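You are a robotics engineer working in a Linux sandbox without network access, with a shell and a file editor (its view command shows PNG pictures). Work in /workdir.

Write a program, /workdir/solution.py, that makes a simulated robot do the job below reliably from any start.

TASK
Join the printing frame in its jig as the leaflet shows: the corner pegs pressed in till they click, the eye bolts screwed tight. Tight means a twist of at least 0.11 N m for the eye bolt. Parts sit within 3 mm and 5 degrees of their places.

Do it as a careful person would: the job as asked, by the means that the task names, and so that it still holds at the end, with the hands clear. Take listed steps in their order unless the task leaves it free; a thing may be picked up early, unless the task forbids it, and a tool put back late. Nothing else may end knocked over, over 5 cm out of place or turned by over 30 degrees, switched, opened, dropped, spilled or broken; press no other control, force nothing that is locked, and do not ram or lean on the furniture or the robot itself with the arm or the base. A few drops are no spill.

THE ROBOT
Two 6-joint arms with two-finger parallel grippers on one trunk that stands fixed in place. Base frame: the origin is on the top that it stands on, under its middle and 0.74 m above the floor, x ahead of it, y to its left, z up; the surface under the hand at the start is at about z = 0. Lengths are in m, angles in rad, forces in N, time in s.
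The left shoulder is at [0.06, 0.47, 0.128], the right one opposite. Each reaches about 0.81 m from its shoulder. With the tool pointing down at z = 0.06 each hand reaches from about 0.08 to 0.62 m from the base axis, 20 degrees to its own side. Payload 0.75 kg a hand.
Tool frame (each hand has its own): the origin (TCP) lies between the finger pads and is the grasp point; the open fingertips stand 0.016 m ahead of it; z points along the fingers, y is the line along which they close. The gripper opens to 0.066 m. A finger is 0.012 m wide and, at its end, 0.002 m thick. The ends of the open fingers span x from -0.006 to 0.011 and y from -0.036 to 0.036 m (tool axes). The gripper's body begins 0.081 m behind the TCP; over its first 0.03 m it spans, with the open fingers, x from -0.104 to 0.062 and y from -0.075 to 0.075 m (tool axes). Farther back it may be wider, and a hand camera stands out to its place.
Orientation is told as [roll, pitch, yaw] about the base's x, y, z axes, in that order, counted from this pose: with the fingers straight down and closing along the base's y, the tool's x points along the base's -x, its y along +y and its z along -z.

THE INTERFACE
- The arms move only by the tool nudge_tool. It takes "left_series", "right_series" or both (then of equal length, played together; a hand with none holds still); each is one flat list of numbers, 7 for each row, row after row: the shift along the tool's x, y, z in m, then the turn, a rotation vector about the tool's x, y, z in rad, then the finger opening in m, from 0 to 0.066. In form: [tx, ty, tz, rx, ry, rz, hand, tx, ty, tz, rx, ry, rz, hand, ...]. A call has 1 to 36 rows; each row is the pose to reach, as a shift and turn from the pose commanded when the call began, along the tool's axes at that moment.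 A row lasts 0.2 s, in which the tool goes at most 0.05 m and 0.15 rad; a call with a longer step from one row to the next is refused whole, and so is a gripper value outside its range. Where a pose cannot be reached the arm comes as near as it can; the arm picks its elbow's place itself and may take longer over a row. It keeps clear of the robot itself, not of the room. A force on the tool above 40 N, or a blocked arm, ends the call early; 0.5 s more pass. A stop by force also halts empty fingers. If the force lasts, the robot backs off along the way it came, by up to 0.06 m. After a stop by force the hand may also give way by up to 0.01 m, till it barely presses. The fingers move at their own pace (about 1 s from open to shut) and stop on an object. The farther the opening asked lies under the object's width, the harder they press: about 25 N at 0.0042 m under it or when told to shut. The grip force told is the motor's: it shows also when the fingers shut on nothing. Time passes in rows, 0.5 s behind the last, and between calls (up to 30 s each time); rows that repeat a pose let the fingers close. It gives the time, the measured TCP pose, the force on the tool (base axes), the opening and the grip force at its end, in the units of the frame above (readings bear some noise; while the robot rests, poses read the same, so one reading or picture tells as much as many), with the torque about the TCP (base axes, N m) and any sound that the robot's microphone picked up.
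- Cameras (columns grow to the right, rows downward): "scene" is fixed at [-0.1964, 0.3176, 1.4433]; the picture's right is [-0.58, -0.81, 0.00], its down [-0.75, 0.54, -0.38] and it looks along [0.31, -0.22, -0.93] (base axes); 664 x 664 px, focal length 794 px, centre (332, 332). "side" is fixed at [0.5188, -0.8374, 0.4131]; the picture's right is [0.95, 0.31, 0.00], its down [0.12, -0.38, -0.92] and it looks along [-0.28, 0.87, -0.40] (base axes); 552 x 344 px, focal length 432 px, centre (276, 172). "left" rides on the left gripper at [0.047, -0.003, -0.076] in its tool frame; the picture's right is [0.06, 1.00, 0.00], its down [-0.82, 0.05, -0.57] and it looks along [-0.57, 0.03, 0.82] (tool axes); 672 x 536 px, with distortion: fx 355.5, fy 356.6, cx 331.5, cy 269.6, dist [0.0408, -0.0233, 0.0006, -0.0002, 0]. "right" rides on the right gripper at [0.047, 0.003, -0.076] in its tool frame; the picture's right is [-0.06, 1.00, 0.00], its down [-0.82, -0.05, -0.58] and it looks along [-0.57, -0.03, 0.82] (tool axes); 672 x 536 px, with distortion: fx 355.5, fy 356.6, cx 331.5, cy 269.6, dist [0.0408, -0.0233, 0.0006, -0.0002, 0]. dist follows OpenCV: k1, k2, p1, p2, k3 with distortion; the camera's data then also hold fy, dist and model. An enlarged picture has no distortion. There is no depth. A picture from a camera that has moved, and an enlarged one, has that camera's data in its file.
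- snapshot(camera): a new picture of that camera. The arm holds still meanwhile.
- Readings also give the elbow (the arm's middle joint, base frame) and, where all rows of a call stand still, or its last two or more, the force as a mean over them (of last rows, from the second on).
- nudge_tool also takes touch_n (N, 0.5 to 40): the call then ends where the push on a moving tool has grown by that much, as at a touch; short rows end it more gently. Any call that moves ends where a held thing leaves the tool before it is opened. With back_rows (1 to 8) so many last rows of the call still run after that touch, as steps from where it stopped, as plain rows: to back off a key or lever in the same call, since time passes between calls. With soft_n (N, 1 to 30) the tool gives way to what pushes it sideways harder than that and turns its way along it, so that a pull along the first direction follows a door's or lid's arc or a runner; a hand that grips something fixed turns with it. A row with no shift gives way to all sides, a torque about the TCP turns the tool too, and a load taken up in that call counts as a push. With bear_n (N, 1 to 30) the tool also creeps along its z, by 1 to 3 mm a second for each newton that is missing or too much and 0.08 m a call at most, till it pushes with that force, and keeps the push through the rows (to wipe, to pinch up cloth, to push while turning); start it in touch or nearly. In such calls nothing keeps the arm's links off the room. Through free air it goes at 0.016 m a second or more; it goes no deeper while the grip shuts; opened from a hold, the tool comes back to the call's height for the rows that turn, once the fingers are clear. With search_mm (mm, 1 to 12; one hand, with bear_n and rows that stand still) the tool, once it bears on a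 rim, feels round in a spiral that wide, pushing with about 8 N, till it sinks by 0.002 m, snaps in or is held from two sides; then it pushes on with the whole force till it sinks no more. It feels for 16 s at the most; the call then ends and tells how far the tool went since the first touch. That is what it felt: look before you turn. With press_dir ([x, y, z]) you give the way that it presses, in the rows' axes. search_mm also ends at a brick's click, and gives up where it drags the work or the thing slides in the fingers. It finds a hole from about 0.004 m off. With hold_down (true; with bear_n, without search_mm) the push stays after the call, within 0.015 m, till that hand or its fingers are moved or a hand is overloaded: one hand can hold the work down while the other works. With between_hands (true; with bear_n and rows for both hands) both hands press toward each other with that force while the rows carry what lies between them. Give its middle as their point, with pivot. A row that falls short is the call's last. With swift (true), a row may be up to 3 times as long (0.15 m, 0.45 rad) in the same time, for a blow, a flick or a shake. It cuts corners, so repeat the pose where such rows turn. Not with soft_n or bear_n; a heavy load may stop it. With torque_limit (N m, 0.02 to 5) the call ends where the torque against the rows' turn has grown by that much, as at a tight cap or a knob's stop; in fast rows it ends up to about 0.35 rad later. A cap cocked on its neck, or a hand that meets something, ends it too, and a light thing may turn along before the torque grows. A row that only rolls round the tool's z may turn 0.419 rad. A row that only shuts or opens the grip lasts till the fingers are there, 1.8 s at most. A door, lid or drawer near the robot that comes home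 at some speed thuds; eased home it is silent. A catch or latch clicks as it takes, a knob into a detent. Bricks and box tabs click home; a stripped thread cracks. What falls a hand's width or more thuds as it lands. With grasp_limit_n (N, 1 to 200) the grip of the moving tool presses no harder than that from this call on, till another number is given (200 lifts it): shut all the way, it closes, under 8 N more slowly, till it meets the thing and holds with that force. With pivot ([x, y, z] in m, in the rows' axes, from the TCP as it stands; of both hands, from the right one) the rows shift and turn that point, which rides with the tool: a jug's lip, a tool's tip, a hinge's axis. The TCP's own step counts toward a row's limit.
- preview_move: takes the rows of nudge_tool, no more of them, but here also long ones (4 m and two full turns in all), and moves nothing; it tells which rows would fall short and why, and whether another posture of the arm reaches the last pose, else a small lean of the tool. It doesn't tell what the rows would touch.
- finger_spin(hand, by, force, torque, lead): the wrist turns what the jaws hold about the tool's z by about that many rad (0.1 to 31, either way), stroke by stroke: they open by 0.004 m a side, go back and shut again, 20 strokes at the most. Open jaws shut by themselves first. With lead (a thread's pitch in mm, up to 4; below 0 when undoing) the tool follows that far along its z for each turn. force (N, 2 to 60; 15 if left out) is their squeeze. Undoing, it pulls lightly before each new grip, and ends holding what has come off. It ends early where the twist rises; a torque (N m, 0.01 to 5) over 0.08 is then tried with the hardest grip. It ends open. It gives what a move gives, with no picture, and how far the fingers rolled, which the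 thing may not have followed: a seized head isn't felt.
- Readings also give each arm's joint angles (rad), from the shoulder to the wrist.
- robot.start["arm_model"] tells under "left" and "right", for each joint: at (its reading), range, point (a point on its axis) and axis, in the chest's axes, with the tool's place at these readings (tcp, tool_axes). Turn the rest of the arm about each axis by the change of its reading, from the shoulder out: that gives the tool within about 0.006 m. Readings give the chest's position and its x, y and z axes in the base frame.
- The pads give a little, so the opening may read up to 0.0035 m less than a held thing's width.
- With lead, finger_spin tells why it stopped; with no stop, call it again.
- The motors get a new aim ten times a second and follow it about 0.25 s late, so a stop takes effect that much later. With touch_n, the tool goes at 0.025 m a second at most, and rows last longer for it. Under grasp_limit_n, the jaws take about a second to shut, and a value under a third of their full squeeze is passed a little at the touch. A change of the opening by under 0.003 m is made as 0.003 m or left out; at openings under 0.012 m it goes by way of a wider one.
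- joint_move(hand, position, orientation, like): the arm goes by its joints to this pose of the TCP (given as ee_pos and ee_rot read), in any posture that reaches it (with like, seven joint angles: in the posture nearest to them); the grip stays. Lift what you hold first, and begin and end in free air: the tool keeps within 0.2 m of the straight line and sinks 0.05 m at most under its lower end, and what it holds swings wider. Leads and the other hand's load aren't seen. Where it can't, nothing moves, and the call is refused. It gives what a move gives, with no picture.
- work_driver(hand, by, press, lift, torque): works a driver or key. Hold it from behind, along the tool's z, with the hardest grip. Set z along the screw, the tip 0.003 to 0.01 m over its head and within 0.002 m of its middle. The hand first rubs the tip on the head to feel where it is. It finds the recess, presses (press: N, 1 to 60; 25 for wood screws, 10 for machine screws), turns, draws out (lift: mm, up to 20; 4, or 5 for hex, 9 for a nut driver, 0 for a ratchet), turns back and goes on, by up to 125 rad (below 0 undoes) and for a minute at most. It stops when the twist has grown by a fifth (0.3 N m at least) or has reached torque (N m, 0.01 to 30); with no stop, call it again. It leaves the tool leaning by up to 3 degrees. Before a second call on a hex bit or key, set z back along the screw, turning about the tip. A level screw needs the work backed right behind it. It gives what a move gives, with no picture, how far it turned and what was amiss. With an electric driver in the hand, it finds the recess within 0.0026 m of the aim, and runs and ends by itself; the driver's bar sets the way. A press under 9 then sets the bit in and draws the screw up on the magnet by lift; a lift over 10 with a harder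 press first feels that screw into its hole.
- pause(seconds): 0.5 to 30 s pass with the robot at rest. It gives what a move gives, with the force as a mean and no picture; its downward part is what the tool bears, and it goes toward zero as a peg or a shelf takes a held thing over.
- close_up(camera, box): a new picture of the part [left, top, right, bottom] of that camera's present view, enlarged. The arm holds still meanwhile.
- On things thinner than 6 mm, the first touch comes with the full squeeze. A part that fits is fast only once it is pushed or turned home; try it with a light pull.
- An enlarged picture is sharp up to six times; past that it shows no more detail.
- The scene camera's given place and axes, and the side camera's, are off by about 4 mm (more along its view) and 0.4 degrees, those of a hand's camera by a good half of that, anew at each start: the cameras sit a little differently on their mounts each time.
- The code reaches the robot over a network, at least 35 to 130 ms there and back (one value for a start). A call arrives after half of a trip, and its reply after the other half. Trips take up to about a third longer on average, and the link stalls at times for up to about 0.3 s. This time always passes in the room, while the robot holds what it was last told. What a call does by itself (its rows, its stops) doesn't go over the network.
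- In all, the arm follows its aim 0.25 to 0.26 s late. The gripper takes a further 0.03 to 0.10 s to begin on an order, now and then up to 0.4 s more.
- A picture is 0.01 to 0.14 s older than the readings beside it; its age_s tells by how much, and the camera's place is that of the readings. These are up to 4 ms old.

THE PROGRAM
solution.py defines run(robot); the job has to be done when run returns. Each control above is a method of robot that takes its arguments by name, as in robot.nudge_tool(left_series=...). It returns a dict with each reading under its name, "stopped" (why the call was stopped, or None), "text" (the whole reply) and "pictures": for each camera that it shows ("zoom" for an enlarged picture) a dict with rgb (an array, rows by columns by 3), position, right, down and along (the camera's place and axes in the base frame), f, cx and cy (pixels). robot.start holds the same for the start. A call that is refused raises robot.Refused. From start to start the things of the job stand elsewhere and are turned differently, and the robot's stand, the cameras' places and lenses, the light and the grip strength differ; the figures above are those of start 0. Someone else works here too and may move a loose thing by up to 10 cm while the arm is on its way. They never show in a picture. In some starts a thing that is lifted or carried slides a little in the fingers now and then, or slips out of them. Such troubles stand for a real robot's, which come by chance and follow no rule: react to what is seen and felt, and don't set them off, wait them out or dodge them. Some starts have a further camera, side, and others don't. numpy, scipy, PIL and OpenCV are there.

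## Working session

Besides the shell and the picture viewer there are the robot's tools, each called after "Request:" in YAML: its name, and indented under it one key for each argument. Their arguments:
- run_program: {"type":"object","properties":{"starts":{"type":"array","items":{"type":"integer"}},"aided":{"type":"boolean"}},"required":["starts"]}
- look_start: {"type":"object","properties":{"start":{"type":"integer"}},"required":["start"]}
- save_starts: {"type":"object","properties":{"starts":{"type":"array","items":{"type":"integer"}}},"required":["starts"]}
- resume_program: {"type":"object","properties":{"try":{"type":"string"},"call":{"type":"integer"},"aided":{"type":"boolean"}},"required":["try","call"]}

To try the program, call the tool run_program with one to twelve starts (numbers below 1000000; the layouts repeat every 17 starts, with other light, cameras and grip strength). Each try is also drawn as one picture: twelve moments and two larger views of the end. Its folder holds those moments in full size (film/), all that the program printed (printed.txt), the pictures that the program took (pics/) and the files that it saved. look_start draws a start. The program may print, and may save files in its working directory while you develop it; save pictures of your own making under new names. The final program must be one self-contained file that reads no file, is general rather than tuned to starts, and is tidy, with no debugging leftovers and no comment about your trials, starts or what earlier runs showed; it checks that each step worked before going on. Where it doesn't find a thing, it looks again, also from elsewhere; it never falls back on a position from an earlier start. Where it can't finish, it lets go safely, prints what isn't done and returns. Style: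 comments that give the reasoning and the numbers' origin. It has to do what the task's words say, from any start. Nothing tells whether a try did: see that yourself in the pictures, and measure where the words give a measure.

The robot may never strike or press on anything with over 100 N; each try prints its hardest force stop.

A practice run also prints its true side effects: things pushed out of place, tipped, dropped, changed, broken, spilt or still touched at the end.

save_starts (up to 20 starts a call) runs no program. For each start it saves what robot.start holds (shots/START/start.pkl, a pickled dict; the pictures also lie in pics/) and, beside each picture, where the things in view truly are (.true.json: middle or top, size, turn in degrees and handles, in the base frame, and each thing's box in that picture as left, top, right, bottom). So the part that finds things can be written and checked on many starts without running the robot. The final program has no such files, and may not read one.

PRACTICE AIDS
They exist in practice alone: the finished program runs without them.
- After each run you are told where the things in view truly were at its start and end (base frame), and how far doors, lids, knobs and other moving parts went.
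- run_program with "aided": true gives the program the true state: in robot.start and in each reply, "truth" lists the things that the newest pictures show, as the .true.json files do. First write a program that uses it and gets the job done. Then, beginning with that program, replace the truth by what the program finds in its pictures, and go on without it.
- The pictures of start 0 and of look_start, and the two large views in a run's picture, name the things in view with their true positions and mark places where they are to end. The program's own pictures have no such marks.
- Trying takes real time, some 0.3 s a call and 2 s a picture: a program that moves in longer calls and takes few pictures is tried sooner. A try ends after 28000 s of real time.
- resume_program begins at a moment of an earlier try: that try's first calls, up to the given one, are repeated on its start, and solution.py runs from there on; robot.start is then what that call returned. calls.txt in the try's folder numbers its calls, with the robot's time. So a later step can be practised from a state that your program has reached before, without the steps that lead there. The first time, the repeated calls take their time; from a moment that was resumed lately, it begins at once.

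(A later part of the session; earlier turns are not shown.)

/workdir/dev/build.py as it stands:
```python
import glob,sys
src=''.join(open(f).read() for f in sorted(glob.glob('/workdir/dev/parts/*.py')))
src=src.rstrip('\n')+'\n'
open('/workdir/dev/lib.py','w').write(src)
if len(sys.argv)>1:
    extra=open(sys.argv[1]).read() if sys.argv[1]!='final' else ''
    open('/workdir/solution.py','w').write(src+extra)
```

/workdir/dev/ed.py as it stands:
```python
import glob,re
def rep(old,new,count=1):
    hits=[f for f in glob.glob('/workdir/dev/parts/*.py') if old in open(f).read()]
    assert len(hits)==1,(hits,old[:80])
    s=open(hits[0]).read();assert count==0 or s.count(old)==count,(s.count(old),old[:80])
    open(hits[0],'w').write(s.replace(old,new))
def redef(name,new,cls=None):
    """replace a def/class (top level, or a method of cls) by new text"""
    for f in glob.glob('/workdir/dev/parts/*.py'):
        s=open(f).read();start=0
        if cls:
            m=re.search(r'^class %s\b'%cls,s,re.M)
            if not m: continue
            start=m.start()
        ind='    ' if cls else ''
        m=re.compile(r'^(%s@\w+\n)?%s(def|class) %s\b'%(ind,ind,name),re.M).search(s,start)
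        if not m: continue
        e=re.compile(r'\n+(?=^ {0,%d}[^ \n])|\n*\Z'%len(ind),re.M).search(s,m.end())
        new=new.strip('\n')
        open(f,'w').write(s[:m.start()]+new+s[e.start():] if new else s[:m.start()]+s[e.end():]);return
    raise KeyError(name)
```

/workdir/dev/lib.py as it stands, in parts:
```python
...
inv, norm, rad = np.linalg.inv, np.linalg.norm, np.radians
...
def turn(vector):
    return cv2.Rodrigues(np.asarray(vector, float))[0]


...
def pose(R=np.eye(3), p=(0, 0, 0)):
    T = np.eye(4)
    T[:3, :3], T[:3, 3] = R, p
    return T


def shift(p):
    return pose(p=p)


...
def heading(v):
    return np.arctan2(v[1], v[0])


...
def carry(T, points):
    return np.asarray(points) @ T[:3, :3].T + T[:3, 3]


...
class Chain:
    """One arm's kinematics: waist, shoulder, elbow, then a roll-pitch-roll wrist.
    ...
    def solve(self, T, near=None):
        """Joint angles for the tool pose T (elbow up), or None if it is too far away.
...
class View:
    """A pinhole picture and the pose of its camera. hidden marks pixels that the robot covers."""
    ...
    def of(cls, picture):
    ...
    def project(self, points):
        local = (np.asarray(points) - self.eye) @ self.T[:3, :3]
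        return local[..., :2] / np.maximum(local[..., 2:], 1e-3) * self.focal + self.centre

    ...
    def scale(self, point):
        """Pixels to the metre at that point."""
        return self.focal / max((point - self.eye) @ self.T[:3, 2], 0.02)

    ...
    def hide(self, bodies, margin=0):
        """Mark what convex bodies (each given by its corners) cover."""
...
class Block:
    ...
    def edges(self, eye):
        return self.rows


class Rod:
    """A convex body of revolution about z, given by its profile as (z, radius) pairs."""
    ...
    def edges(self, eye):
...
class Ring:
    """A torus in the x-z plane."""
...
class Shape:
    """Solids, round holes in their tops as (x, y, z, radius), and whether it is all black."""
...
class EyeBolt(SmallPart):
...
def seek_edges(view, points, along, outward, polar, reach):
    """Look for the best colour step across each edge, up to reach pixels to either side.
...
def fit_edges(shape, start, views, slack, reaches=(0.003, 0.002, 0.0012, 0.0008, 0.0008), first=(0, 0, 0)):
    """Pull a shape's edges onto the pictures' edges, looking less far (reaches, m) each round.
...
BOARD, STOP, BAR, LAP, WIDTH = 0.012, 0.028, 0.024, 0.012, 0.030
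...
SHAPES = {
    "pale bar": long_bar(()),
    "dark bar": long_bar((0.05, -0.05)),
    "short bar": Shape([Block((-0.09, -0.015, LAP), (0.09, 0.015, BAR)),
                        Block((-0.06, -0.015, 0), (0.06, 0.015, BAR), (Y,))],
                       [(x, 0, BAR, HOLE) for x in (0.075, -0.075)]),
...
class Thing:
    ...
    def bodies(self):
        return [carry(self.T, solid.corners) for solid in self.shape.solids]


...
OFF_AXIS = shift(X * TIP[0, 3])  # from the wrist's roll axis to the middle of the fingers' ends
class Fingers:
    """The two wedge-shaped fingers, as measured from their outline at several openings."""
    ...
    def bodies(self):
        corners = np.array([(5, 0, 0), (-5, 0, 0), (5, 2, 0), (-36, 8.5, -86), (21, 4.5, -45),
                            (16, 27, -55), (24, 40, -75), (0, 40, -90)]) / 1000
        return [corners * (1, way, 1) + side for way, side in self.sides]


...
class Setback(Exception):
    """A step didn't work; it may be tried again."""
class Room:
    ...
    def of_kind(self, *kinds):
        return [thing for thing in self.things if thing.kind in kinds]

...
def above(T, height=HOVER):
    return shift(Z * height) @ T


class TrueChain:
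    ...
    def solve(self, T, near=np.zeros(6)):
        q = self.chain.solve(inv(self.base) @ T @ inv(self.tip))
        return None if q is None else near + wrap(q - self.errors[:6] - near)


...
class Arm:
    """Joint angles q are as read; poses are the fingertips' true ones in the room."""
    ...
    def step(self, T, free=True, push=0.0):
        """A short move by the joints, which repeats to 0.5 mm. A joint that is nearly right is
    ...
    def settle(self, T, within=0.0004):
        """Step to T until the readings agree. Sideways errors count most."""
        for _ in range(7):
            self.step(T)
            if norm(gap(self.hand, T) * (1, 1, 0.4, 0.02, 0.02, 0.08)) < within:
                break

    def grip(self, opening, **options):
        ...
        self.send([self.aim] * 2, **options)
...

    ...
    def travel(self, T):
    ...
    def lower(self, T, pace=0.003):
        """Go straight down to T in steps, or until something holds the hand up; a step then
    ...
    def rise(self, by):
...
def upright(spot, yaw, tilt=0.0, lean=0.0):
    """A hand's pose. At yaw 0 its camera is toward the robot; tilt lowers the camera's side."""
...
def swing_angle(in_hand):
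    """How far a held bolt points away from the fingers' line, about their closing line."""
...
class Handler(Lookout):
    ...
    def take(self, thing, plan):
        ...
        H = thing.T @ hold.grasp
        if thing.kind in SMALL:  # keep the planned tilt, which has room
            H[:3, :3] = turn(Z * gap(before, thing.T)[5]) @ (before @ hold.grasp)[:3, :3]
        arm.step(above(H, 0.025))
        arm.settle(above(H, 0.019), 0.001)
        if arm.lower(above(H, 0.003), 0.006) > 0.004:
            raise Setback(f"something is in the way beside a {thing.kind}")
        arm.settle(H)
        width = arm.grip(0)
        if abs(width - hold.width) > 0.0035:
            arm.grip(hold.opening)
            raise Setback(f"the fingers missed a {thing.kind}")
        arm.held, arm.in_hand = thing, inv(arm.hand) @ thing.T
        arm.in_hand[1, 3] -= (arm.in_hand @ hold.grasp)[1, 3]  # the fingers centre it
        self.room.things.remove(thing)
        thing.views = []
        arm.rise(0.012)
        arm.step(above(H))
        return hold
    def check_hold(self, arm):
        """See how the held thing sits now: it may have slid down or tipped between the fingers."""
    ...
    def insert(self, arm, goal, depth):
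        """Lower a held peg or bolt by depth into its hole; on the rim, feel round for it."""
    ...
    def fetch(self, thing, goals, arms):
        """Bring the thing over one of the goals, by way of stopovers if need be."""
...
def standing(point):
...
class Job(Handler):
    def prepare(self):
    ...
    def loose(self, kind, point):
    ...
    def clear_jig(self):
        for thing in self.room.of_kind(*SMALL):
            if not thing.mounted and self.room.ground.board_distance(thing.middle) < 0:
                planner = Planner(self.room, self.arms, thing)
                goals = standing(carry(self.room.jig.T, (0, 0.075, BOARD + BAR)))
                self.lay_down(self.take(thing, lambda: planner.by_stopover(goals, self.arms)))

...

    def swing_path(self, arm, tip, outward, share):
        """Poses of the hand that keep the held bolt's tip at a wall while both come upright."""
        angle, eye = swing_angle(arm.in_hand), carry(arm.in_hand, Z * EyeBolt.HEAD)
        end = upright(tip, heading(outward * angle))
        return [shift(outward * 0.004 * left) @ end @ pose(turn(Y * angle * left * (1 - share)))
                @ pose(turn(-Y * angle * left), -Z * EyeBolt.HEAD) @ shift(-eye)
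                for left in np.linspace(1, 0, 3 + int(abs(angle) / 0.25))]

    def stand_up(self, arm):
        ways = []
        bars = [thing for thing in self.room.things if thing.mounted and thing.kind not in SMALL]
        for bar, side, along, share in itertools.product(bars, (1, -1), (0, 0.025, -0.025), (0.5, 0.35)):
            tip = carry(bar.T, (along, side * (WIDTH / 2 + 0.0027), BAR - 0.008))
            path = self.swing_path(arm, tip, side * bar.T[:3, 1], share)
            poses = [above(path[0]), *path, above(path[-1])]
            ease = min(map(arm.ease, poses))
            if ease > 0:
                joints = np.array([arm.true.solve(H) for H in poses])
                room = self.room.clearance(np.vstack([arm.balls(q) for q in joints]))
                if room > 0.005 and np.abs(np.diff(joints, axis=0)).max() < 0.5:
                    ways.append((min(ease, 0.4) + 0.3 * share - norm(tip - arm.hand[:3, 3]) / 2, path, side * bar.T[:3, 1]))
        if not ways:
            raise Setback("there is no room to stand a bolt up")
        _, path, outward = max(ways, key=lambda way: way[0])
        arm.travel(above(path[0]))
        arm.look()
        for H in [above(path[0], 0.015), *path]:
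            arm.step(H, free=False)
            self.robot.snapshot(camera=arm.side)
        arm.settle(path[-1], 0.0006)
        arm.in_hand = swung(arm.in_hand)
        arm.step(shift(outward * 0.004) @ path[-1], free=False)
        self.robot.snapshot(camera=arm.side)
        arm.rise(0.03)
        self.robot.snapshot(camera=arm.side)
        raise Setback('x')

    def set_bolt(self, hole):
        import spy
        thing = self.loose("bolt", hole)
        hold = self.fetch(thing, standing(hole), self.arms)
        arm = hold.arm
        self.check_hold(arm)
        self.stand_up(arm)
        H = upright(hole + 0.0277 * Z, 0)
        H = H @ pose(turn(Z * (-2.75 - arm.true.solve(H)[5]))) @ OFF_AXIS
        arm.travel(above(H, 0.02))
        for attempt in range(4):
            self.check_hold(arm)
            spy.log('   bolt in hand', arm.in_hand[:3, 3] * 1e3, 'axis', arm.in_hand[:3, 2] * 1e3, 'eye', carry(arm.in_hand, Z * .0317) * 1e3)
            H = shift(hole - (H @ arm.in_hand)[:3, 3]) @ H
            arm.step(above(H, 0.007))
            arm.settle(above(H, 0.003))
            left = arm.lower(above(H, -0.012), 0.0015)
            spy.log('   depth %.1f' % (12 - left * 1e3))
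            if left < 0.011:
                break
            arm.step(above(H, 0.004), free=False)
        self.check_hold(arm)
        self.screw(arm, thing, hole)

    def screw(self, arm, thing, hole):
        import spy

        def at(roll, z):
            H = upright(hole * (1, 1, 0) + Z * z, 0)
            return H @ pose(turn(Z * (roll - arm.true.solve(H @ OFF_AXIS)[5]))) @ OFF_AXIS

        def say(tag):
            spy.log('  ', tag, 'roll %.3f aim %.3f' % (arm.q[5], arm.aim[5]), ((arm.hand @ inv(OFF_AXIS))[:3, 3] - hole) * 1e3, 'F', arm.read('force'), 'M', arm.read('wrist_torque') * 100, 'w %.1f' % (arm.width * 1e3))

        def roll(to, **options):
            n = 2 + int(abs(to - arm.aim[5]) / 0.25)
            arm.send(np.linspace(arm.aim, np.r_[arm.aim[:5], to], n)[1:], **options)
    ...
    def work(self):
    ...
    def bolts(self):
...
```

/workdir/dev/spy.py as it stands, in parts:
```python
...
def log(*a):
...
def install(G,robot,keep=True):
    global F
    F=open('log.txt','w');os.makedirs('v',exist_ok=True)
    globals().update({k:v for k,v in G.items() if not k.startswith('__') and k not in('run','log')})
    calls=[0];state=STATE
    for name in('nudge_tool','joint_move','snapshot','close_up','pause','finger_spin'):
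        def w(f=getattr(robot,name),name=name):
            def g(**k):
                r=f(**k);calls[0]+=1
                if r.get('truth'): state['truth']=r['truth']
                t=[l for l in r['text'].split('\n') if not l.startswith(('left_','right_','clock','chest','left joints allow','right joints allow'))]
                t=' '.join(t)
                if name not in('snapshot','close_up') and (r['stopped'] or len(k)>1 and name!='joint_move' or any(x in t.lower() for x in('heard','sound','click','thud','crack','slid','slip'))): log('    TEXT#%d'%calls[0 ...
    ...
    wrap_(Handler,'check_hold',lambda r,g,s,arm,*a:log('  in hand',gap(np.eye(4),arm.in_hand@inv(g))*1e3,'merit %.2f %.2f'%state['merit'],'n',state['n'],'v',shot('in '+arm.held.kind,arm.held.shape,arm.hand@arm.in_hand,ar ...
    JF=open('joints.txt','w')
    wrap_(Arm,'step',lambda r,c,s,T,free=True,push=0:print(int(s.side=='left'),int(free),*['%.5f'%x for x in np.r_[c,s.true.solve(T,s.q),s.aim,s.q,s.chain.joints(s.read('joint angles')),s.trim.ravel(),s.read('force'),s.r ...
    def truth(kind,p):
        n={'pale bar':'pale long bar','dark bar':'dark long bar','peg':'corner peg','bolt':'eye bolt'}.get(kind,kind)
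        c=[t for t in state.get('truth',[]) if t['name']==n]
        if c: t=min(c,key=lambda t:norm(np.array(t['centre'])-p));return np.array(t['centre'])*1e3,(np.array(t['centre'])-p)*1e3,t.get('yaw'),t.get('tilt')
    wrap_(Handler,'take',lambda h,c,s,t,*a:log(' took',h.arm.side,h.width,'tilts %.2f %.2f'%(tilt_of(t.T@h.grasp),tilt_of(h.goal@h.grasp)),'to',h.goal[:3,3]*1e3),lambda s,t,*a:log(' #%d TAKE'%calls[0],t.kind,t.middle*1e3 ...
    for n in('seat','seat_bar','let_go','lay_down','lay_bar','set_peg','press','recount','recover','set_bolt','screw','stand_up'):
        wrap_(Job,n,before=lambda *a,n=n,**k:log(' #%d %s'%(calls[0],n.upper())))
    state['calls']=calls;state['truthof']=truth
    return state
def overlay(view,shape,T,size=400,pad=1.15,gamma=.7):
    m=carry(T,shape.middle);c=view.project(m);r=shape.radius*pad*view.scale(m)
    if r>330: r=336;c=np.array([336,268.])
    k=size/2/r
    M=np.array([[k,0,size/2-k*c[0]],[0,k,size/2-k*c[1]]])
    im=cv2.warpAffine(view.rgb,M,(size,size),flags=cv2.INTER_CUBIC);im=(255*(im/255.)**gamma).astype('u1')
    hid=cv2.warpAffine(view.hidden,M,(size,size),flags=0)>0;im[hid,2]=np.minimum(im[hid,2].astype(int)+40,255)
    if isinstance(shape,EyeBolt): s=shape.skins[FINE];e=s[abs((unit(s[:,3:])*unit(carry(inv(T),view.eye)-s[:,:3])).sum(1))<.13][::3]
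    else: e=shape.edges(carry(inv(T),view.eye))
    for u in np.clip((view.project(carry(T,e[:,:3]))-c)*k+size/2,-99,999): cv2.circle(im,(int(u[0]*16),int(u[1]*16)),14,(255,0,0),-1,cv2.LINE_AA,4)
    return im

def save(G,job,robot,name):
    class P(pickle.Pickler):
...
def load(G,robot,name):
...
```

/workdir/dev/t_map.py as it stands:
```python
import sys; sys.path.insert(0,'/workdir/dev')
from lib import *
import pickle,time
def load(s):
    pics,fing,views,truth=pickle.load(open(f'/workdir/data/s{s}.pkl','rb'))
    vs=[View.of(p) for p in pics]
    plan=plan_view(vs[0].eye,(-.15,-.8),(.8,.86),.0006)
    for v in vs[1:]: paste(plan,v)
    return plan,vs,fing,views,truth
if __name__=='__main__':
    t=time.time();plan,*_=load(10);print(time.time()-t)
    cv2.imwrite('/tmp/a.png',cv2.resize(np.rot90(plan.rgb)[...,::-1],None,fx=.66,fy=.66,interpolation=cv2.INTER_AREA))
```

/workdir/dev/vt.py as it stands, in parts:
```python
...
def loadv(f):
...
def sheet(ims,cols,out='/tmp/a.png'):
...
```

```bash
cd /workdir/dev && cat tools.py; cat > t_tmp.py <<'E'
from tools import *
np.set_printoptions(suppress=True,precision=3,linewidth=170)
class R: pass
import glob,json
for s in range(17):
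    r=R();r.start=pickle.load(open(f'/workdir/shots/{s}/start.pkl','rb'))
    ch=[Chain(r.start['arm_model'][x],np.array(r.start['chest position'])) for x in('left','right')]
    tr=[t for f in glob.glob(f'/workdir/shots/{s}/pics/*.true.json') for t in (lambda j:j if isinstance(j,list) else j['things'])(json.load(open(f)))]
    h=[t for t in tr if t['name']=='peg holder']
    c=np.array(h[0]['centre'][:2])+(0,.37) if h else None
    print(s,c,ch[0].shoulder,ch[1].shoulder)
a=Arm(r,'left');print(a.chain.low,a.chain.high)
for out in (.54,.56,.57,.58,.59,.6):
    print(out,[ (lambda q:None if q is None else q[[1,2,4]])(a.true.solve(upright(a.chain.shoulder*(1,1,0)+(out,0,z),0))) for z in(.045,.065,.085,.11)])
E
./py t_tmp.py
```

```text
from t_map import *
def truthT(t):
    n=t['name'];y=rad(t['yaw']);c=np.array(t['centre'])
    kind={'pale long bar':'pale bar','dark long bar':'dark bar','short bar':'short bar','corner peg':'peg','eye bolt':'bolt','peg holder':'peg holder','eye bolt holder':'bolt holder'}.get(n)
    if kind is None: return None,None
    if kind in('peg','bolt'):
        R=turn(Z*y)@turn(X*rad(t['tilt']));return kind,pose(R,c)@shift(-SHAPES[kind].middle)
    return kind,flat(c[0],c[1],c[2]-t['size'][2]/2,y+(0 if 'long' in n else np.pi/2))
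def overlay(view,shape,T,size=400,pad=1.15,centre=None,radius=None,gamma=.7):
    m=carry(T,shape.middle if centre is None else centre);c=view.project(m);r=(radius or shape.radius)*pad*view.scale(m);k=size/2/r
    M=np.array([[k,0,size/2-k*c[0]],[0,k,size/2-k*c[1]]])
    im=cv2.warpAffine(view.rgb,M,(size,size),flags=cv2.INTER_CUBIC);im=(255*(im/255.)**gamma).astype('u1')
    hid=cv2.warpAffine(view.hidden,M,(size,size),flags=0)>0;im[hid,2]=np.minimum(im[hid,2].astype(int)+40,255)
    if isinstance(shape,EyeBolt): shape.skin=shape.skins[FINE];e=shape.skin[abs((unit(shape.skin[:,3:])*unit(carry(inv(T),view.eye)-shape.skin[:,:3])).sum(1))<.13][::3]
    else: e=shape.edges(carry(inv(T),view.eye))
    for u in (view.project(carry(T,e[:,:3]))-c)*k+size/2: cv2.circle(im,(int(u[0]*16),int(u[1]*16)),14,(255,0,0),-1,cv2.LINE_AA,4)
    return im
def sheet(ims,cols,out='/tmp/a.png'):
    ims=list(ims)
    while len(ims)%cols: ims.append(ims[0]*0)
    cv2.imwrite(out,np.vstack([np.hstack(ims[i:i+cols]) for i in range(0,len(ims),cols)])[...,::-1])
def plan_of(s):
    plan,vs,fing,views,truth=load(s)
    for y in (.47,-.47): plan.hide([np.vstack([circle(8)*.07+(.06,y,0),circle(8)*.06+(.04,y,.2),circle(8)*.06+(-.05,y*.89,.43)]),np.vstack([circle(8)*.06+(-.05,y*.89,.43),circle(8)*.12+(-.32,y*.62,.43),circle(8)*.12+(-.32,y*.62,.2)])])
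    plan.hide([box_corners((-.5,-1,0),(-.06,1,0))])
    return plan,[Thing(*truthT(t)) for t in truth if truthT(t)[0]]
def room0(): return Room([np.array([.06,y,.128]) for y in(.47,-.47)])
0 [0.285 0.1  ] [0.06  0.47  0.128] [ 0.06  -0.47   0.128]
1 [0.335 0.   ] [0.06  0.47  0.128] [ 0.06  -0.47   0.128]
2 [ 0.285 -0.05 ] [0.06  0.47  0.128] [ 0.06  -0.47   0.128]
3 [0.335 0.   ] [0.06  0.47  0.128] [ 0.06  -0.47   0.128]
4 [ 0.331 -0.134] [0.06  0.47  0.128] [ 0.06  -0.47   0.128]
5 [0.217 0.151] [0.06  0.47  0.128] [ 0.06  -0.47   0.128]
6 [0.335 0.   ] [0.06  0.47  0.128] [ 0.06  -0.47   0.128]
7 [0.335 0.   ] [0.06  0.47  0.128] [ 0.06  -0.47   0.128]
8 [0.39  0.024] [0.06  0.47  0.128] [ 0.06  -0.47   0.128]
9 [ 0.285 -0.05 ] [0.06  0.47  0.128] [ 0.06  -0.47   0.128]
10 [0.285 0.   ] [0.06  0.47  0.128] [ 0.06  -0.47   0.128]
11 [0.335 0.1  ] [0.06  0.47  0.128] [ 0.06  -0.47   0.128]
12 [0.285 0.05 ] [0.06  0.47  0.128] [ 0.06  -0.47   0.128]
13 [0.285 0.05 ] [0.06  0.47  0.128] [ 0.06  -0.47   0.128]
14 [0.335 0.1  ] [0.06  0.47  0.128] [ 0.06  -0.47   0.128]
15 [0.252 0.158] [0.06  0.47  0.128] [ 0.06  -0.47   0.128]
16 [0.285 0.15 ] [0.06  0.47  0.128] [ 0.06  -0.47   0.128]
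[-3.054 -1.815  0.035 -3.054 -1.833 -3.054] [3.054 1.222 3.107 3.054 2.199 3.054]
0.54 [array([0.74 , 0.991, 1.411]), array([0.728, 0.946, 1.468]), array([0.721, 0.892, 1.529]), array([0.721, 0.809, 1.612])]
0.56 [array([0.841, 0.804, 1.497]), array([0.836, 0.747, 1.559]), array([0.839, 0.674, 1.629]), array([0.861, 0.548, 1.732])]
0.57 [array([0.904, 0.685, 1.553]), array([0.906, 0.614, 1.622]), array([0.923, 0.515, 1.704]), None]
0.58 [array([0.986, 0.527, 1.629]), array([1.011, 0.411, 1.72 ]), None, None]
0.59 [None, None, None, None]
0.6 [None, None, None, None]
```

```bash
cd /workdir/dev && cat > e_tmp.py <<'E'
from ed import *
redef('swing_path','''
    def swing_path(self, arm, tip, outward, share):
        """Poses of the hand that bring the held bolt's tip to a wall and keep it there while both
        come upright. At first the hand has that share of the angle between them."""
        angle, eye = swing_angle(arm.in_hand), carry(arm.in_hand, Z * EyeBolt.HEAD)
        end = upright(tip, heading(outward * angle))
        path = [shift(-(outward + Z) * 0.002 * abs(left)) @ end @ pose(turn(Y * left * (1 - share)))
                @ pose(turn(-Y * left), -Z * EyeBolt.HEAD) @ shift(-eye)
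                for left in np.linspace(angle, 0, 3 + int(abs(angle) / 0.25))]
        return [shift(outward * 0.008) @ path[0]] + path
''','Job')
rep('''            arm.step(H, free=False)
            self.robot.snapshot(camera=arm.side)
        arm.settle(path[-1], 0.0006)
''','''            arm.step(H, free=False)
        trim = arm.trim.copy()
        arm.settle(path[-1], 0.0007)
        arm.trim = trim
''')
rep('''        self.robot.snapshot(camera=arm.side)
        arm.rise(0.03)
        self.robot.snapshot(camera=arm.side)
        raise Setback('x')
''','''        arm.rise(0.03)
''')
rep('''                goals = standing(carry(self.room.jig.T, (0, 0.075, BOARD + BAR)))
''','''                goals = standing(carry(self.room.jig.T, (-0.05, 0.075, BOARD + BAR - EyeBolt.SHANK)))
''')
redef('set_bolt','''
    def set_bolt(self, hole):
        import spy
        thing = self.loose("bolt", hole)
        hold = self.fetch(thing, standing(hole - Z * EyeBolt.SHANK), self.arms)
        arm = hold.arm
        self.check_hold(arm)
        self.robot.close_up(camera=arm.side, box=[230, 90, 470, 330])
        self.stand_up(arm)
        H = upright(hole + 0.0277 * Z, 0)
        H = H @ pose(turn(Z * (-2.75 - arm.true.solve(H)[5]))) @ OFF_AXIS
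        arm.travel(above(H, 0.015))
        self.robot.close_up(camera=arm.side, box=[270, 140, 430, 300])
        spy.checkpoint(self, 'start_bolt', arm, thing, hole, H)
        self.start_bolt(arm, thing, hole, H)

    def start_bolt(self, arm, thing, hole, H):
        import spy
        for attempt in range(4):
            self.check_hold(arm)
            spy.log('   bolt in hand', arm.in_hand[:3, 3] * 1e3, 'axis', arm.in_hand[:3, 2] * 1e3, 'eye', carry(arm.in_hand, Z * .0317) * 1e3)
            spy.log('   truth', spy.STATE['truthof']('bolt', hole), spy.STATE['truthof']('dark bar', self.room.of_kind('dark bar')[0].middle))
            if abs(swing_angle(arm.in_hand)) > 0.2:
                raise Setback('askew')
            H = shift(hole - (H @ arm.in_hand)[:3, 3]) @ H
            arm.step(above(H, 0.007))
            arm.settle(above(H, 0.003), 0.0006)
            left = arm.lower(above(H, -0.012), 0.0015)
            spy.log('   depth %.1f' % (12 - left * 1e3))
            if left < 0.011:
                break
            self.robot.close_up(camera=arm.side, box=[270, 140, 430, 300])
            arm.step(above(H, 0.004), free=False)
        self.check_hold(arm)
        self.screw(arm, thing, hole)
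''','Job')
rep('''            arm.grip(0)
            say('grip')
''','''            if arm.grip(0) < 0.003:
                raise Setback('gone')
            say('grip')
''')
E
./py e_tmp.py
cat >> spy.py <<'E'
def key(r): return r['left_ee_pos'][1]+r['right_ee_pos'][1]+r['clock']/100
def checkpoint(job,*todo):
    r=job.robot.pause(seconds=.5);save(STATE['G'],(job,todo),job.robot,'ck_%.4f.pkl'%key(r));print('ck',todo[:1],STATE['calls'])
E
sed -i "s/calls=\[0\];state=STATE/calls=[0];state=STATE;state['G']=G/; s/    if isinstance(shape,EyeBolt): s=shape.skins/    if 0: s=shape.skins/" spy.py
cat > x_job.py <<'E'


def run(robot):
    import sys,traceback,glob;sys.path.insert(0,'/workdir/dev');import spy
    st=spy.install(globals(),robot)
    try:
        if robot.start['clock']>1:
            f=min(glob.glob('/workdir/runs/*/ck_*.pkl'),key=lambda f:abs(float(f.split('ck_')[1][:-4])-spy.key(robot.start)));print(f,spy.key(robot.start))
            job=spy.load(globals(),robot,f)
            job,todo=job if isinstance(job,tuple) else (job,['bolts'])
            getattr(job,todo[0])(*todo[1:])
        else:
            job=Job(robot);job.prepare();job.work();spy.checkpoint(job,'bolts');job.bolts()
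    except Exception as e:
        spy.log(traceback.format_exc());print('END',repr(e),st['calls'])
E
mv ../runs/023_start9/ck_0.3066.pkl ../runs/023_start9/ck_5.2476.pkl; ./py build.py x_job.py
```

```text
(no output)
```

Request:
resume_program:
  try: "023_start9"
  call: 426
  aided: true

```text
start 9: the program ran to its end; ended at 630 s after 128 calls; force stops 0; side effects: sf eye1 is still touched; picture: runs/026_start9/film.png
truly, at the start (base frame, m): pale long bar middle [0.118, 0.153, 0.012], turned -6.0 degrees; dark long bar middle [0.307, 0.26, 0.012], turned 0.0 degrees; short bar middle [0.508, -0.348, 0.012], turned 36.0 degrees; short bar middle [0.221, -0.297, 0.012], turned 169.0 degrees; corner peg middle [0.118, -0.206, 0.008], turned -72.0 degrees; corner peg middle [0.159, -0.35, 0.008], turned -136.0 degrees; corner peg middle [0.359, -0.28, 0.008], turned 0.0 degrees; corner peg middle [0.392, -0.504, 0.008], turned -31.0 degrees; eye bolt middle [0.173, 0.364, 0.007], turned -78.0 degrees; eye bolt middle [0.423, 0.048, 0.007], turned -52.0 degrees; frame leaflet middle [0.576, 0.049, 0.133], turned -94.0 degrees; peg holder middle [0.285, -0.42, 0.015], turned -90.0 degrees; eye bolt holder middle [0.285, 0.32, 0.012], turned -90.0 degrees
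truly, at the end (base frame, m): pale long bar middle [0.209, -0.051, 0.024], turned -90.0 degrees; dark long bar middle [0.359, -0.051, 0.024], turned 90.0 degrees; short bar middle [0.284, -0.156, 0.024], turned -90.0 degrees; short bar middle [0.284, 0.054, 0.024], turned 90.0 degrees; corner peg middle [0.209, 0.054, 0.031], turned -52.0 degrees; corner peg middle [0.359, -0.156, 0.031], turned 143.0 degrees; corner peg middle [0.359, 0.054, 0.031], turned 172.0 degrees; corner peg middle [0.209, -0.156, 0.031], turned 131.0 degrees; eye bolt middle [0.173, 0.364, 0.007], turned -78.0 degrees; eye bolt middle [0.359, -0.101, 0.052], turned 158.0 degrees; frame leaflet middle [0.576, 0.049, 0.133], turned -94.0 degrees; eye bolt holder middle [0.285, 0.32, 0.012], turned -90.0 degrees; peg holder middle [0.285, -0.42, 0.015], turned -90.0 degrees
/workdir/runs/023_start9/ck_5.2476.pkl 5.2478
ck ('start_bolt',) [86]
END Setback('a bolt has slipped out') [128]
```

```bash
cd /workdir/dev && sed -n '/CHECKPOINT/,$p' $(ls -d ../runs/* | tail -1)/log.txt | grep -v -e innov -e 'TEXT#[0-9]* *$' -e '#[0-9]* push' | sed 's/  */ /g' | cut -c1-170 | sed -n 1,110p
```

```text
CHECKPOINT ck_6.3861.pkl [86]
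 in hand [ 2.7 -1.5 -5. 11.5 -112.9 5.9] merit 1.05 0.86 n 22 v 5
 bolt in hand [-1. -2.8 20.8] axis [ 112.5 38. -992.9] eye [ 2.6 -1.6 -10.7]
 truth (array([ 359., -100., 74.]), array([ 6.1, -6.4, 38. ]), 111.0, 8) (array([359., -51., 24.]), array([ 5.8, -7.4, 0. ]), 90.0, 0)
 #89 step r z63.8 [ 0.4 -0.4 0.4 -1.4 -3. -0.6] F [ 0. -0.6 0.6] w27.8 
 #90 step r z59.8 [ 0.3 -0.1 -0.5 -1.1 0.5 -0.8] F [ 0.9 -0.4 1.2] w27.8 
 #91 step r z57.8 [-0.6 0.9 -0.3 1.5 -0.4 2. ] F [0.9 3.3 0.1] w28.0 *
 #92 step r z56.3 [-0.7 0.9 0.7 1.5 -0.4 2. ] F [0.5 3. 3.4] w28.0 *
 #93 step r z54.9 [-0.5 1.1 2.1 2.1 -3.6 6. ] F [-0.9 1.3 9.1] w28.0 *
 lower left 12.2
 depth -0.2
 #95 step r z60.8 [-0.6 -0.4 -0.6 -2.1 2.1 3.3] F [ 0.4 0.6 -2.2] w28.0 *
 in hand [ 1.1 0.8 -1.6 1.2 4.1 6.4] merit 0.87 0.86 n 22 v 6
 bolt in hand [ 0.3 -2.1 19.2] axis [ 108.1 39.9 -993.3] eye [ 3.7 -0.8 -12.3]
 truth (array([ 359., -103., 56.]), array([ 6.1, -9.4, 20. ]), 112.0, 6) (array([359., -51., 24.]), array([ 5.8, -7.4, 0. ]), 90.0, 0)
 #98 step r z62.2 [ 0.8 -0.8 -1.2 -1.2 2.6 1. ] F [ 0.3 0.1 -1.7] w28.0 
 #99 step r z58.2 [-0.1 0.5 0.8 2.9 -0.8 0.8] F [-0.3 1.2 3.8] w28.0 
 #100 step r z58.2 [ 0. 0.6 0.8 2.9 -0.8 0.8] F [-0.9 -1. 4.4] w28.0 
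 #101 step r z58.2 [-0.1 0.2 0.8 -1. -3.9 1.9] F [1. 0.5 0. ] w28.0 
 #102 step r z57.5 [-0.1 0.1 1.4 -0.6 -2.5 -1.1] F [-1.5 -1.6 2.1] w28.0 *
 #103 step r z56.1 [-0. 0.2 2.8 -0.6 -2.5 -3.1] F [-0.6 0. 9.2] w28.0 *
 lower left 15.7
 depth -3.7
 #105 step r z59.2 [-0.1 0.1 -0.2 1.6 -0.4 0.8] F [ 1.5 1.5 -0.6] w28.0 *
 in hand [ -0.8 0.6 9. 19. 171.6 6.6] merit 0.88 0.90 n 22 v 7
 bolt in hand [ 2.7 -1.8 27.8] axis [ -63.3 59.1 -996.2] eye [ 0.7 0. -3.8]
 truth (array([ 359., -102., 54.]), array([ 6.1, -8.4, 18. ]), 113.0, 8) (array([359., -51., 24.]), array([ 5.8, -7.4, 0. ]), 90.0, 0)
 #108 step r z70.8 [ 0.3 0.4 -2.9 -2.7 4.1 1.4] F [ 4.1 3.5 -5.6] w28.0 
 #109 step r z66.8 [ 0.1 0.3 -0.2 1. -0.8 3.2] F [ 3.9 5.2 -1.9] w27.5 
 #110 step r z65.2 [ 0.4 0.2 -0.2 -0.3 -4.6 -4.9] F [1.3 1.9 0.7] w27.1 *
 #111 step r z63.7 [ 0.5 0.5 0.6 -0.3 -2.5 -1.9] F [0.9 2.4 0.3] w27.1 *
 #112 step r z62.2 [ 0.9 0.6 1.6 2.4 -3.4 -1.1] F [2.5 3.8 1.8] w26.9 *
 #113 step r z60.7 [ 1.1 0.8 3. 3.4 -9.6 0.8] F [-0.3 -0.3 7.1] w26.9 *
 lower left 11.9
 depth 0.1
 #115 step r z67.8 [ 0.1 0.1 -1.3 -2.6 -0.3 -0.7] F [ 3.7 3.5 -5. ] w26.9 *
 in hand [ 2.4 -0.2 3. 5.1 31.2 -11.3] merit 0.90 0.90 n 22 v 8
 bolt in hand [ 6. -2.2 30.7] axis [ -93.7 65. -993.5] eye [ 3. -0.2 -0.8]
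 truth (array([ 358., -101., 53.]), array([ 5.1, -7.4, 17. ]), 132.0, 1) (array([359., -51., 25.]), array([ 5.8, -7.4, 1. ]), 90.0, 1)
 TEXT#118 stopped (right hand): the held thing left the tool; the commanded pose is now the measured one
 #118 step r z73.7 [ 0.5 2.5 2.8 10.9 -6.4 -3.9] F [0. 0.1 0.5] w0.1 
 #119 step r z69.7 [ 0.8 1.9 5.4 6.5 -6.5 -3.9] F [ 0.1 0.3 12.3] w0.1 
 #120 step r z69.7 [ 0.9 2. 5.4 7.4 -8.3 -2.9] F [-0.1 1. 13.5] w0.1 
 #121 step r z69.7 [ 1. 2. 5.4 10.1 -9.2 -1. ] F [ 0.5 1.2 15.3] w0.1 
 #122 step r z69.7 [ 1. 2. 5.4 10.1 -9.3 1. ] F [ 0.2 2.3 15.1] w0.1 
 #123 step r z69.7 [ 1.1 1.9 5.4 10.1 -9.4 4. ] F [ 0.5 1.4 17.3] w0.1 
 #124 step r z69.7 [ 1. 1.9 5.4 11.1 -11.1 3.9] F [-0.4 2. 17.6] w0.1 
 #125 step r z69.7 [ 1.1 1.8 5.4 8.8 -11.1 2. ] F [ 0.1 3. 21. ] w0.1 
 #126 step r z73.7 [ 1. 1.7 1.5 5.1 -4.1 3.2] F [-1.6 0.7 12.7] w0.1 *
 lower left 20.5
 depth -8.5
 #128 step r z70.7 [ 1.1 1.6 4.4 7.4 -8.4 -0.9] F [ 0.5 -0.2 22.4] w0.1 *
Traceback (most recent call last):
 File "solution.py", line 1998, in run
 getattr(job,todo[0])(*todo[1:])
 ~~~~~~~~~~~~~~~~~~~~^^^^^^^^^^^
 File "solution.py", line 1987, in bolts
 self.set_bolt(carry(dark.T, hole[:3]))
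 ~~~~~~~~~~~~~^^^^^^^^^^^^^^^^^^^^^^^^^
 File "/workdir/dev/spy.py", line 30, in g
 r=f(*a,**k)
 File "solution.py", line 1893, in set_bolt
 self.start_bolt(arm, thing, hole, H)
 ~~~~~~~~~~~~~~~^^^^^^^^^^^^^^^^^^^^^
 File "solution.py", line 1912, in start_bolt
 self.check_hold(arm)
 ~~~~~~~~~~~~~~~^^^^^
 File "/workdir/dev/spy.py", line 30, in g
 r=f(*a,**k)
 File "solution.py", line 1675, in check_hold
 raise Setback(f"a {thing.kind} has slipped out")
<run_path>.Setback: a bolt has slipped out
```

```bash
cd /workdir/dev; ls ../runs/026_start9/pics | tail -22 | tr '\n' ' '; grep -n "close_up\|pause" ../runs/026_start9/calls.txt | tail -16 | tr '\n' ' '; cat > t_tmp.py <<'E'
from vt import *
fs=[f for f in sorted(glob.glob('/workdir/runs/026_start9/pics/*zoom.png'))]
import json
fs=[f for f in fs if json.load(open(f[:-4]+'.json')).get('position',[0,0,9])[2]<1];print(fs)
ims=[cv2.resize(cv2.imread(f)[...,::-1],(500,500),interpolation=cv2.INTER_AREA) for f in fs[:3]]
for k in(4,5,7):
    d=loadv('/workdir/runs/026_start9/v/%03d.pkl'%k);ims.append(overlay(d['views'][0],SHAPES['bolt'],d['T0'] if k==5 else d['T'],500,1.0))
sheet(ims,3)
E
./py t_tmp.py
```

```text
560_zoom.json 560_zoom.png 566_zoom.json 566_zoom.png 568_right.json 568_right.png 569_zoom.json 569_zoom.png 577_zoom.json 577_zoom.png 579_right.json 579_right.png 580_zoom.json 580_zoom.png 587_zoom.json 587_zoom.png 589_right.json 589_right.png 590_zoom.json 590_zoom.png 600_zoom.json 600_zoom.png 426:426 494.1 s pause 432:432 509.6 s close_up 462:462 541.9 s close_up 468:468 558.8 s close_up 483:483 570.1 s close_up 484:484 570.2 s close_up 511:511 601.3 s close_up 512:512 602.4 s pause 514:514 603.0 s close_up 520:520 607.4 s close_up 523:523 608.8 s close_up 530:530 613.9 s close_up 533:533 615.2 s close_up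 540:540 620.4 s close_up 543:543 621.6 s close_up 553:553 629.4 s close_up ['/workdir/runs/026_start9/pics/529_zoom.png', '/workdir/runs/026_start9/pics/557_zoom.png', '/workdir/runs/026_start9/pics/566_zoom.png', '/workdir/runs/026_start9/pics/577_zoom.png', '/workdir/runs/026_start9/pics/587_zoom.png', '/workdir/runs/026_start9/pics/600_zoom.png']
```

View /tmp/a.png

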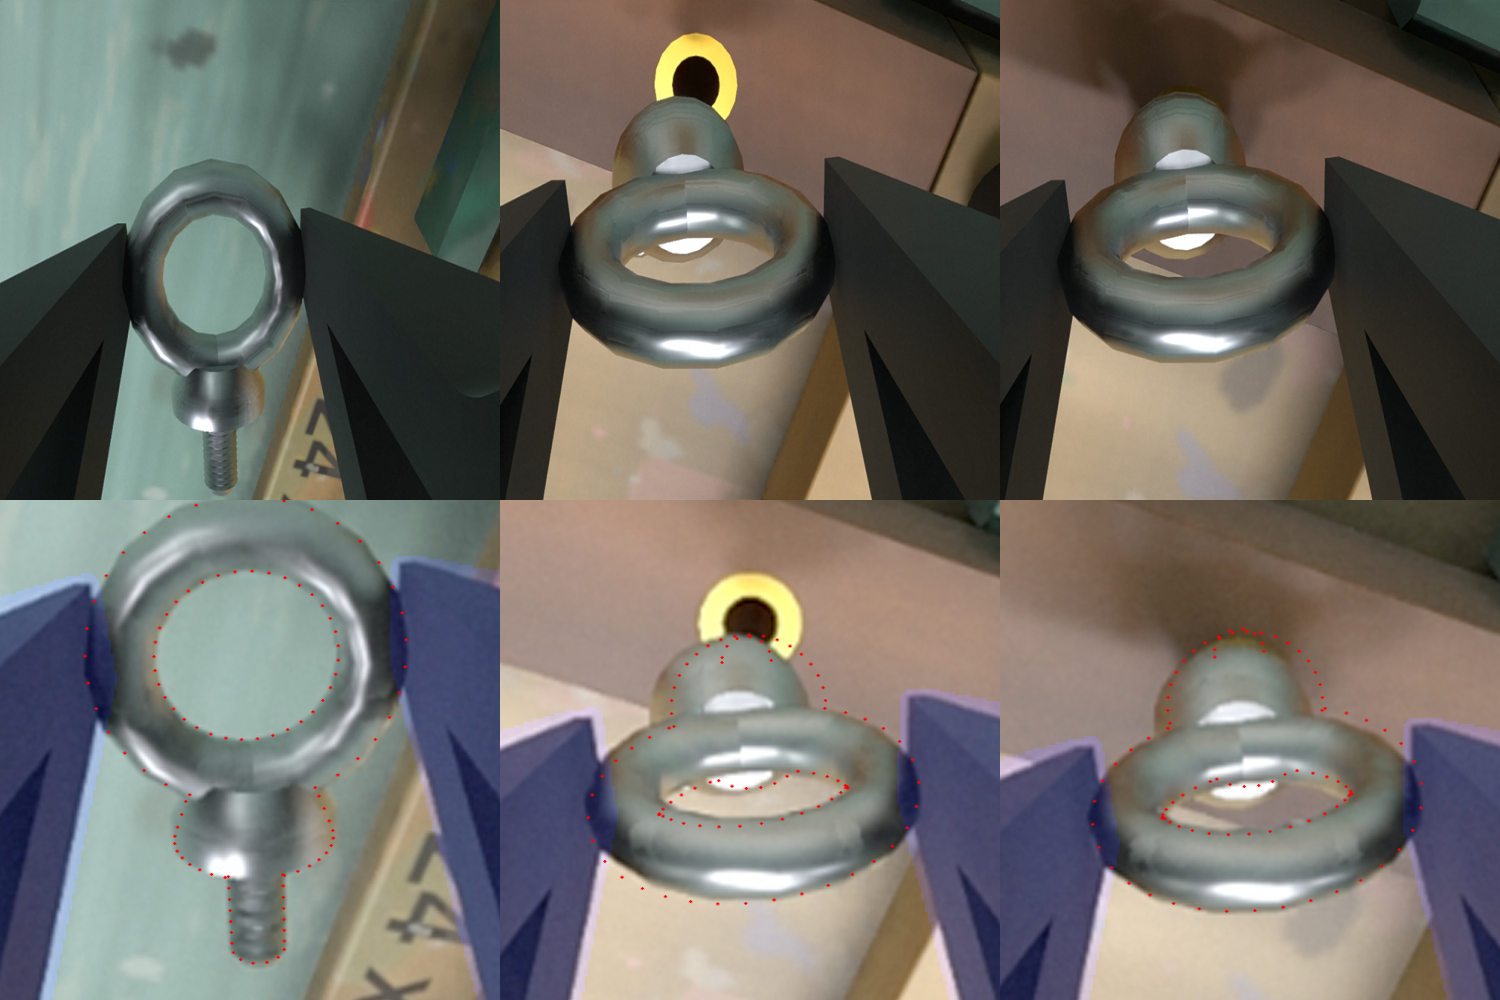

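```bash
cd /workdir/dev && cat > t_tmp.py <<'E'
from vt import *
import json
B=SHAPES['bolt']
def zoom(n,d):
    f='/workdir/runs/026_start9/pics/%d_zoom'%n;j=json.load(open(f+'.json'));j['rgb']=cv2.imread(f+'.png')[...,::-1]
    v=View.of(j);v.T=d['views'][0].T;v.hide([carry(d['H'],b) for b in Fingers(d['w']).bodies()],4);return v
L=lambda r,k:loadv('/workdir/runs/%s/v/%03d.pkl'%(r,k))
d4,d5,d33=L('026_start9',4),L('026_start9',5),L('023_start9',33)
g=inv(d4['H'])@d4['T'];a=swing_angle(g)*np.sign(g[1,0])
g5=g@shift(Z*B.HEAD)@pose(turn(-X*a))@shift(-Z*B.HEAD)
cases=[[zoom(529,d4),d4['T'],d4],[zoom(557,d5),d5['H']@g5,d5],[d33['views'][0],d33['T'],d33]]
def mk(p):
    r,ch,z0,r0,z1,r1,R,w,t=p/1000
    return Shape([Rod((t,r-ch),(t+.0013,r),(.015,r)),Rod((z0,r0),(z1,r1)),Ring(.0317,R,w)],black=False)
p=np.array([2.7,1,13.5,7.7,19.8,3.4,11.2,3.0,0])
sl=np.array([.002,.002,.002,.1,.1,.1])
def res(S,T,v,found=None):
    e=S.edges(carry(inv(T),v.eye));P=carry(T,e[:,:3]);sc=v.scale(P[0])
    f,n,s,seen=seek_edges(v,P,e[:,3:6]@T[:3,:3].T,e[:,6:9]@T[:3,:3].T,e[:,9],.001*sc)
    m=((f-v.project(P))*n).sum(1)/sc;w=np.clip((s-.008)/.02,0,1)
    return (w*np.exp(-(m/.0003)**2))[seen].mean()
for it in range(5):
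    S=mk(p)
    for c in cases: c[1],m,_=fit_edges(S,c[1],[c[0]],sl,(.002,.001,.0006,.0005))
    for k in range(len(p)):
        o=np.arange(-4,5)*.12;sc=[sum(res(mk(p+np.eye(len(p))[k]*x),c[1],c[0]) for c in cases) for x in o]
        p[k]+=o[np.argmax(np.convolve(sc,[1,2,1],'same'))]
    print(p,max(sc))
for v,T,d in cases:
    g=inv(d['H'])@T;print(carry(g,Z*.0317)*1e3,g[:3,2],g[:3,0])
sheet([overlay(c[0],mk(p),c[1],500,1.0) for c in cases],3)
E
sed -i 's/    if r>330: r=336/    if r>330 and shape.radius>.05: r=336/' spy.py; ./py t_tmp.py
```

```text
[ 2.82  1.   13.62  7.82 19.92  3.04 11.2   3.12 -0.12] 2.256594317431406
[ 2.94  1.12 13.62  7.82 20.04  2.92 11.2   3.12  0.  ] 2.36075652908021
[ 2.94  1.12 13.62  7.82 20.28  2.8  11.2   3.12  0.  ] 2.380972353710368
[ 2.94  1.12 13.62  7.82 20.52  2.68 11.2   3.12  0.  ] 2.3636655799628086
[ 2.94  1.12 13.62  7.82 20.88  2.44 11.2   3.12  0.  ] 2.3596147407538237
[-0.98 -0.15 -5.29] [0.99 0.03 0.14] [ 0.04 -1.   -0.08]
[-0.14 -0.13 -6.36] [ 0.02  0.14 -0.99] [ 0.03 -0.99 -0.14]
[-1.98 -0.2  -4.89] [-0.99  0.02  0.16] [0.04 1.   0.08]
```

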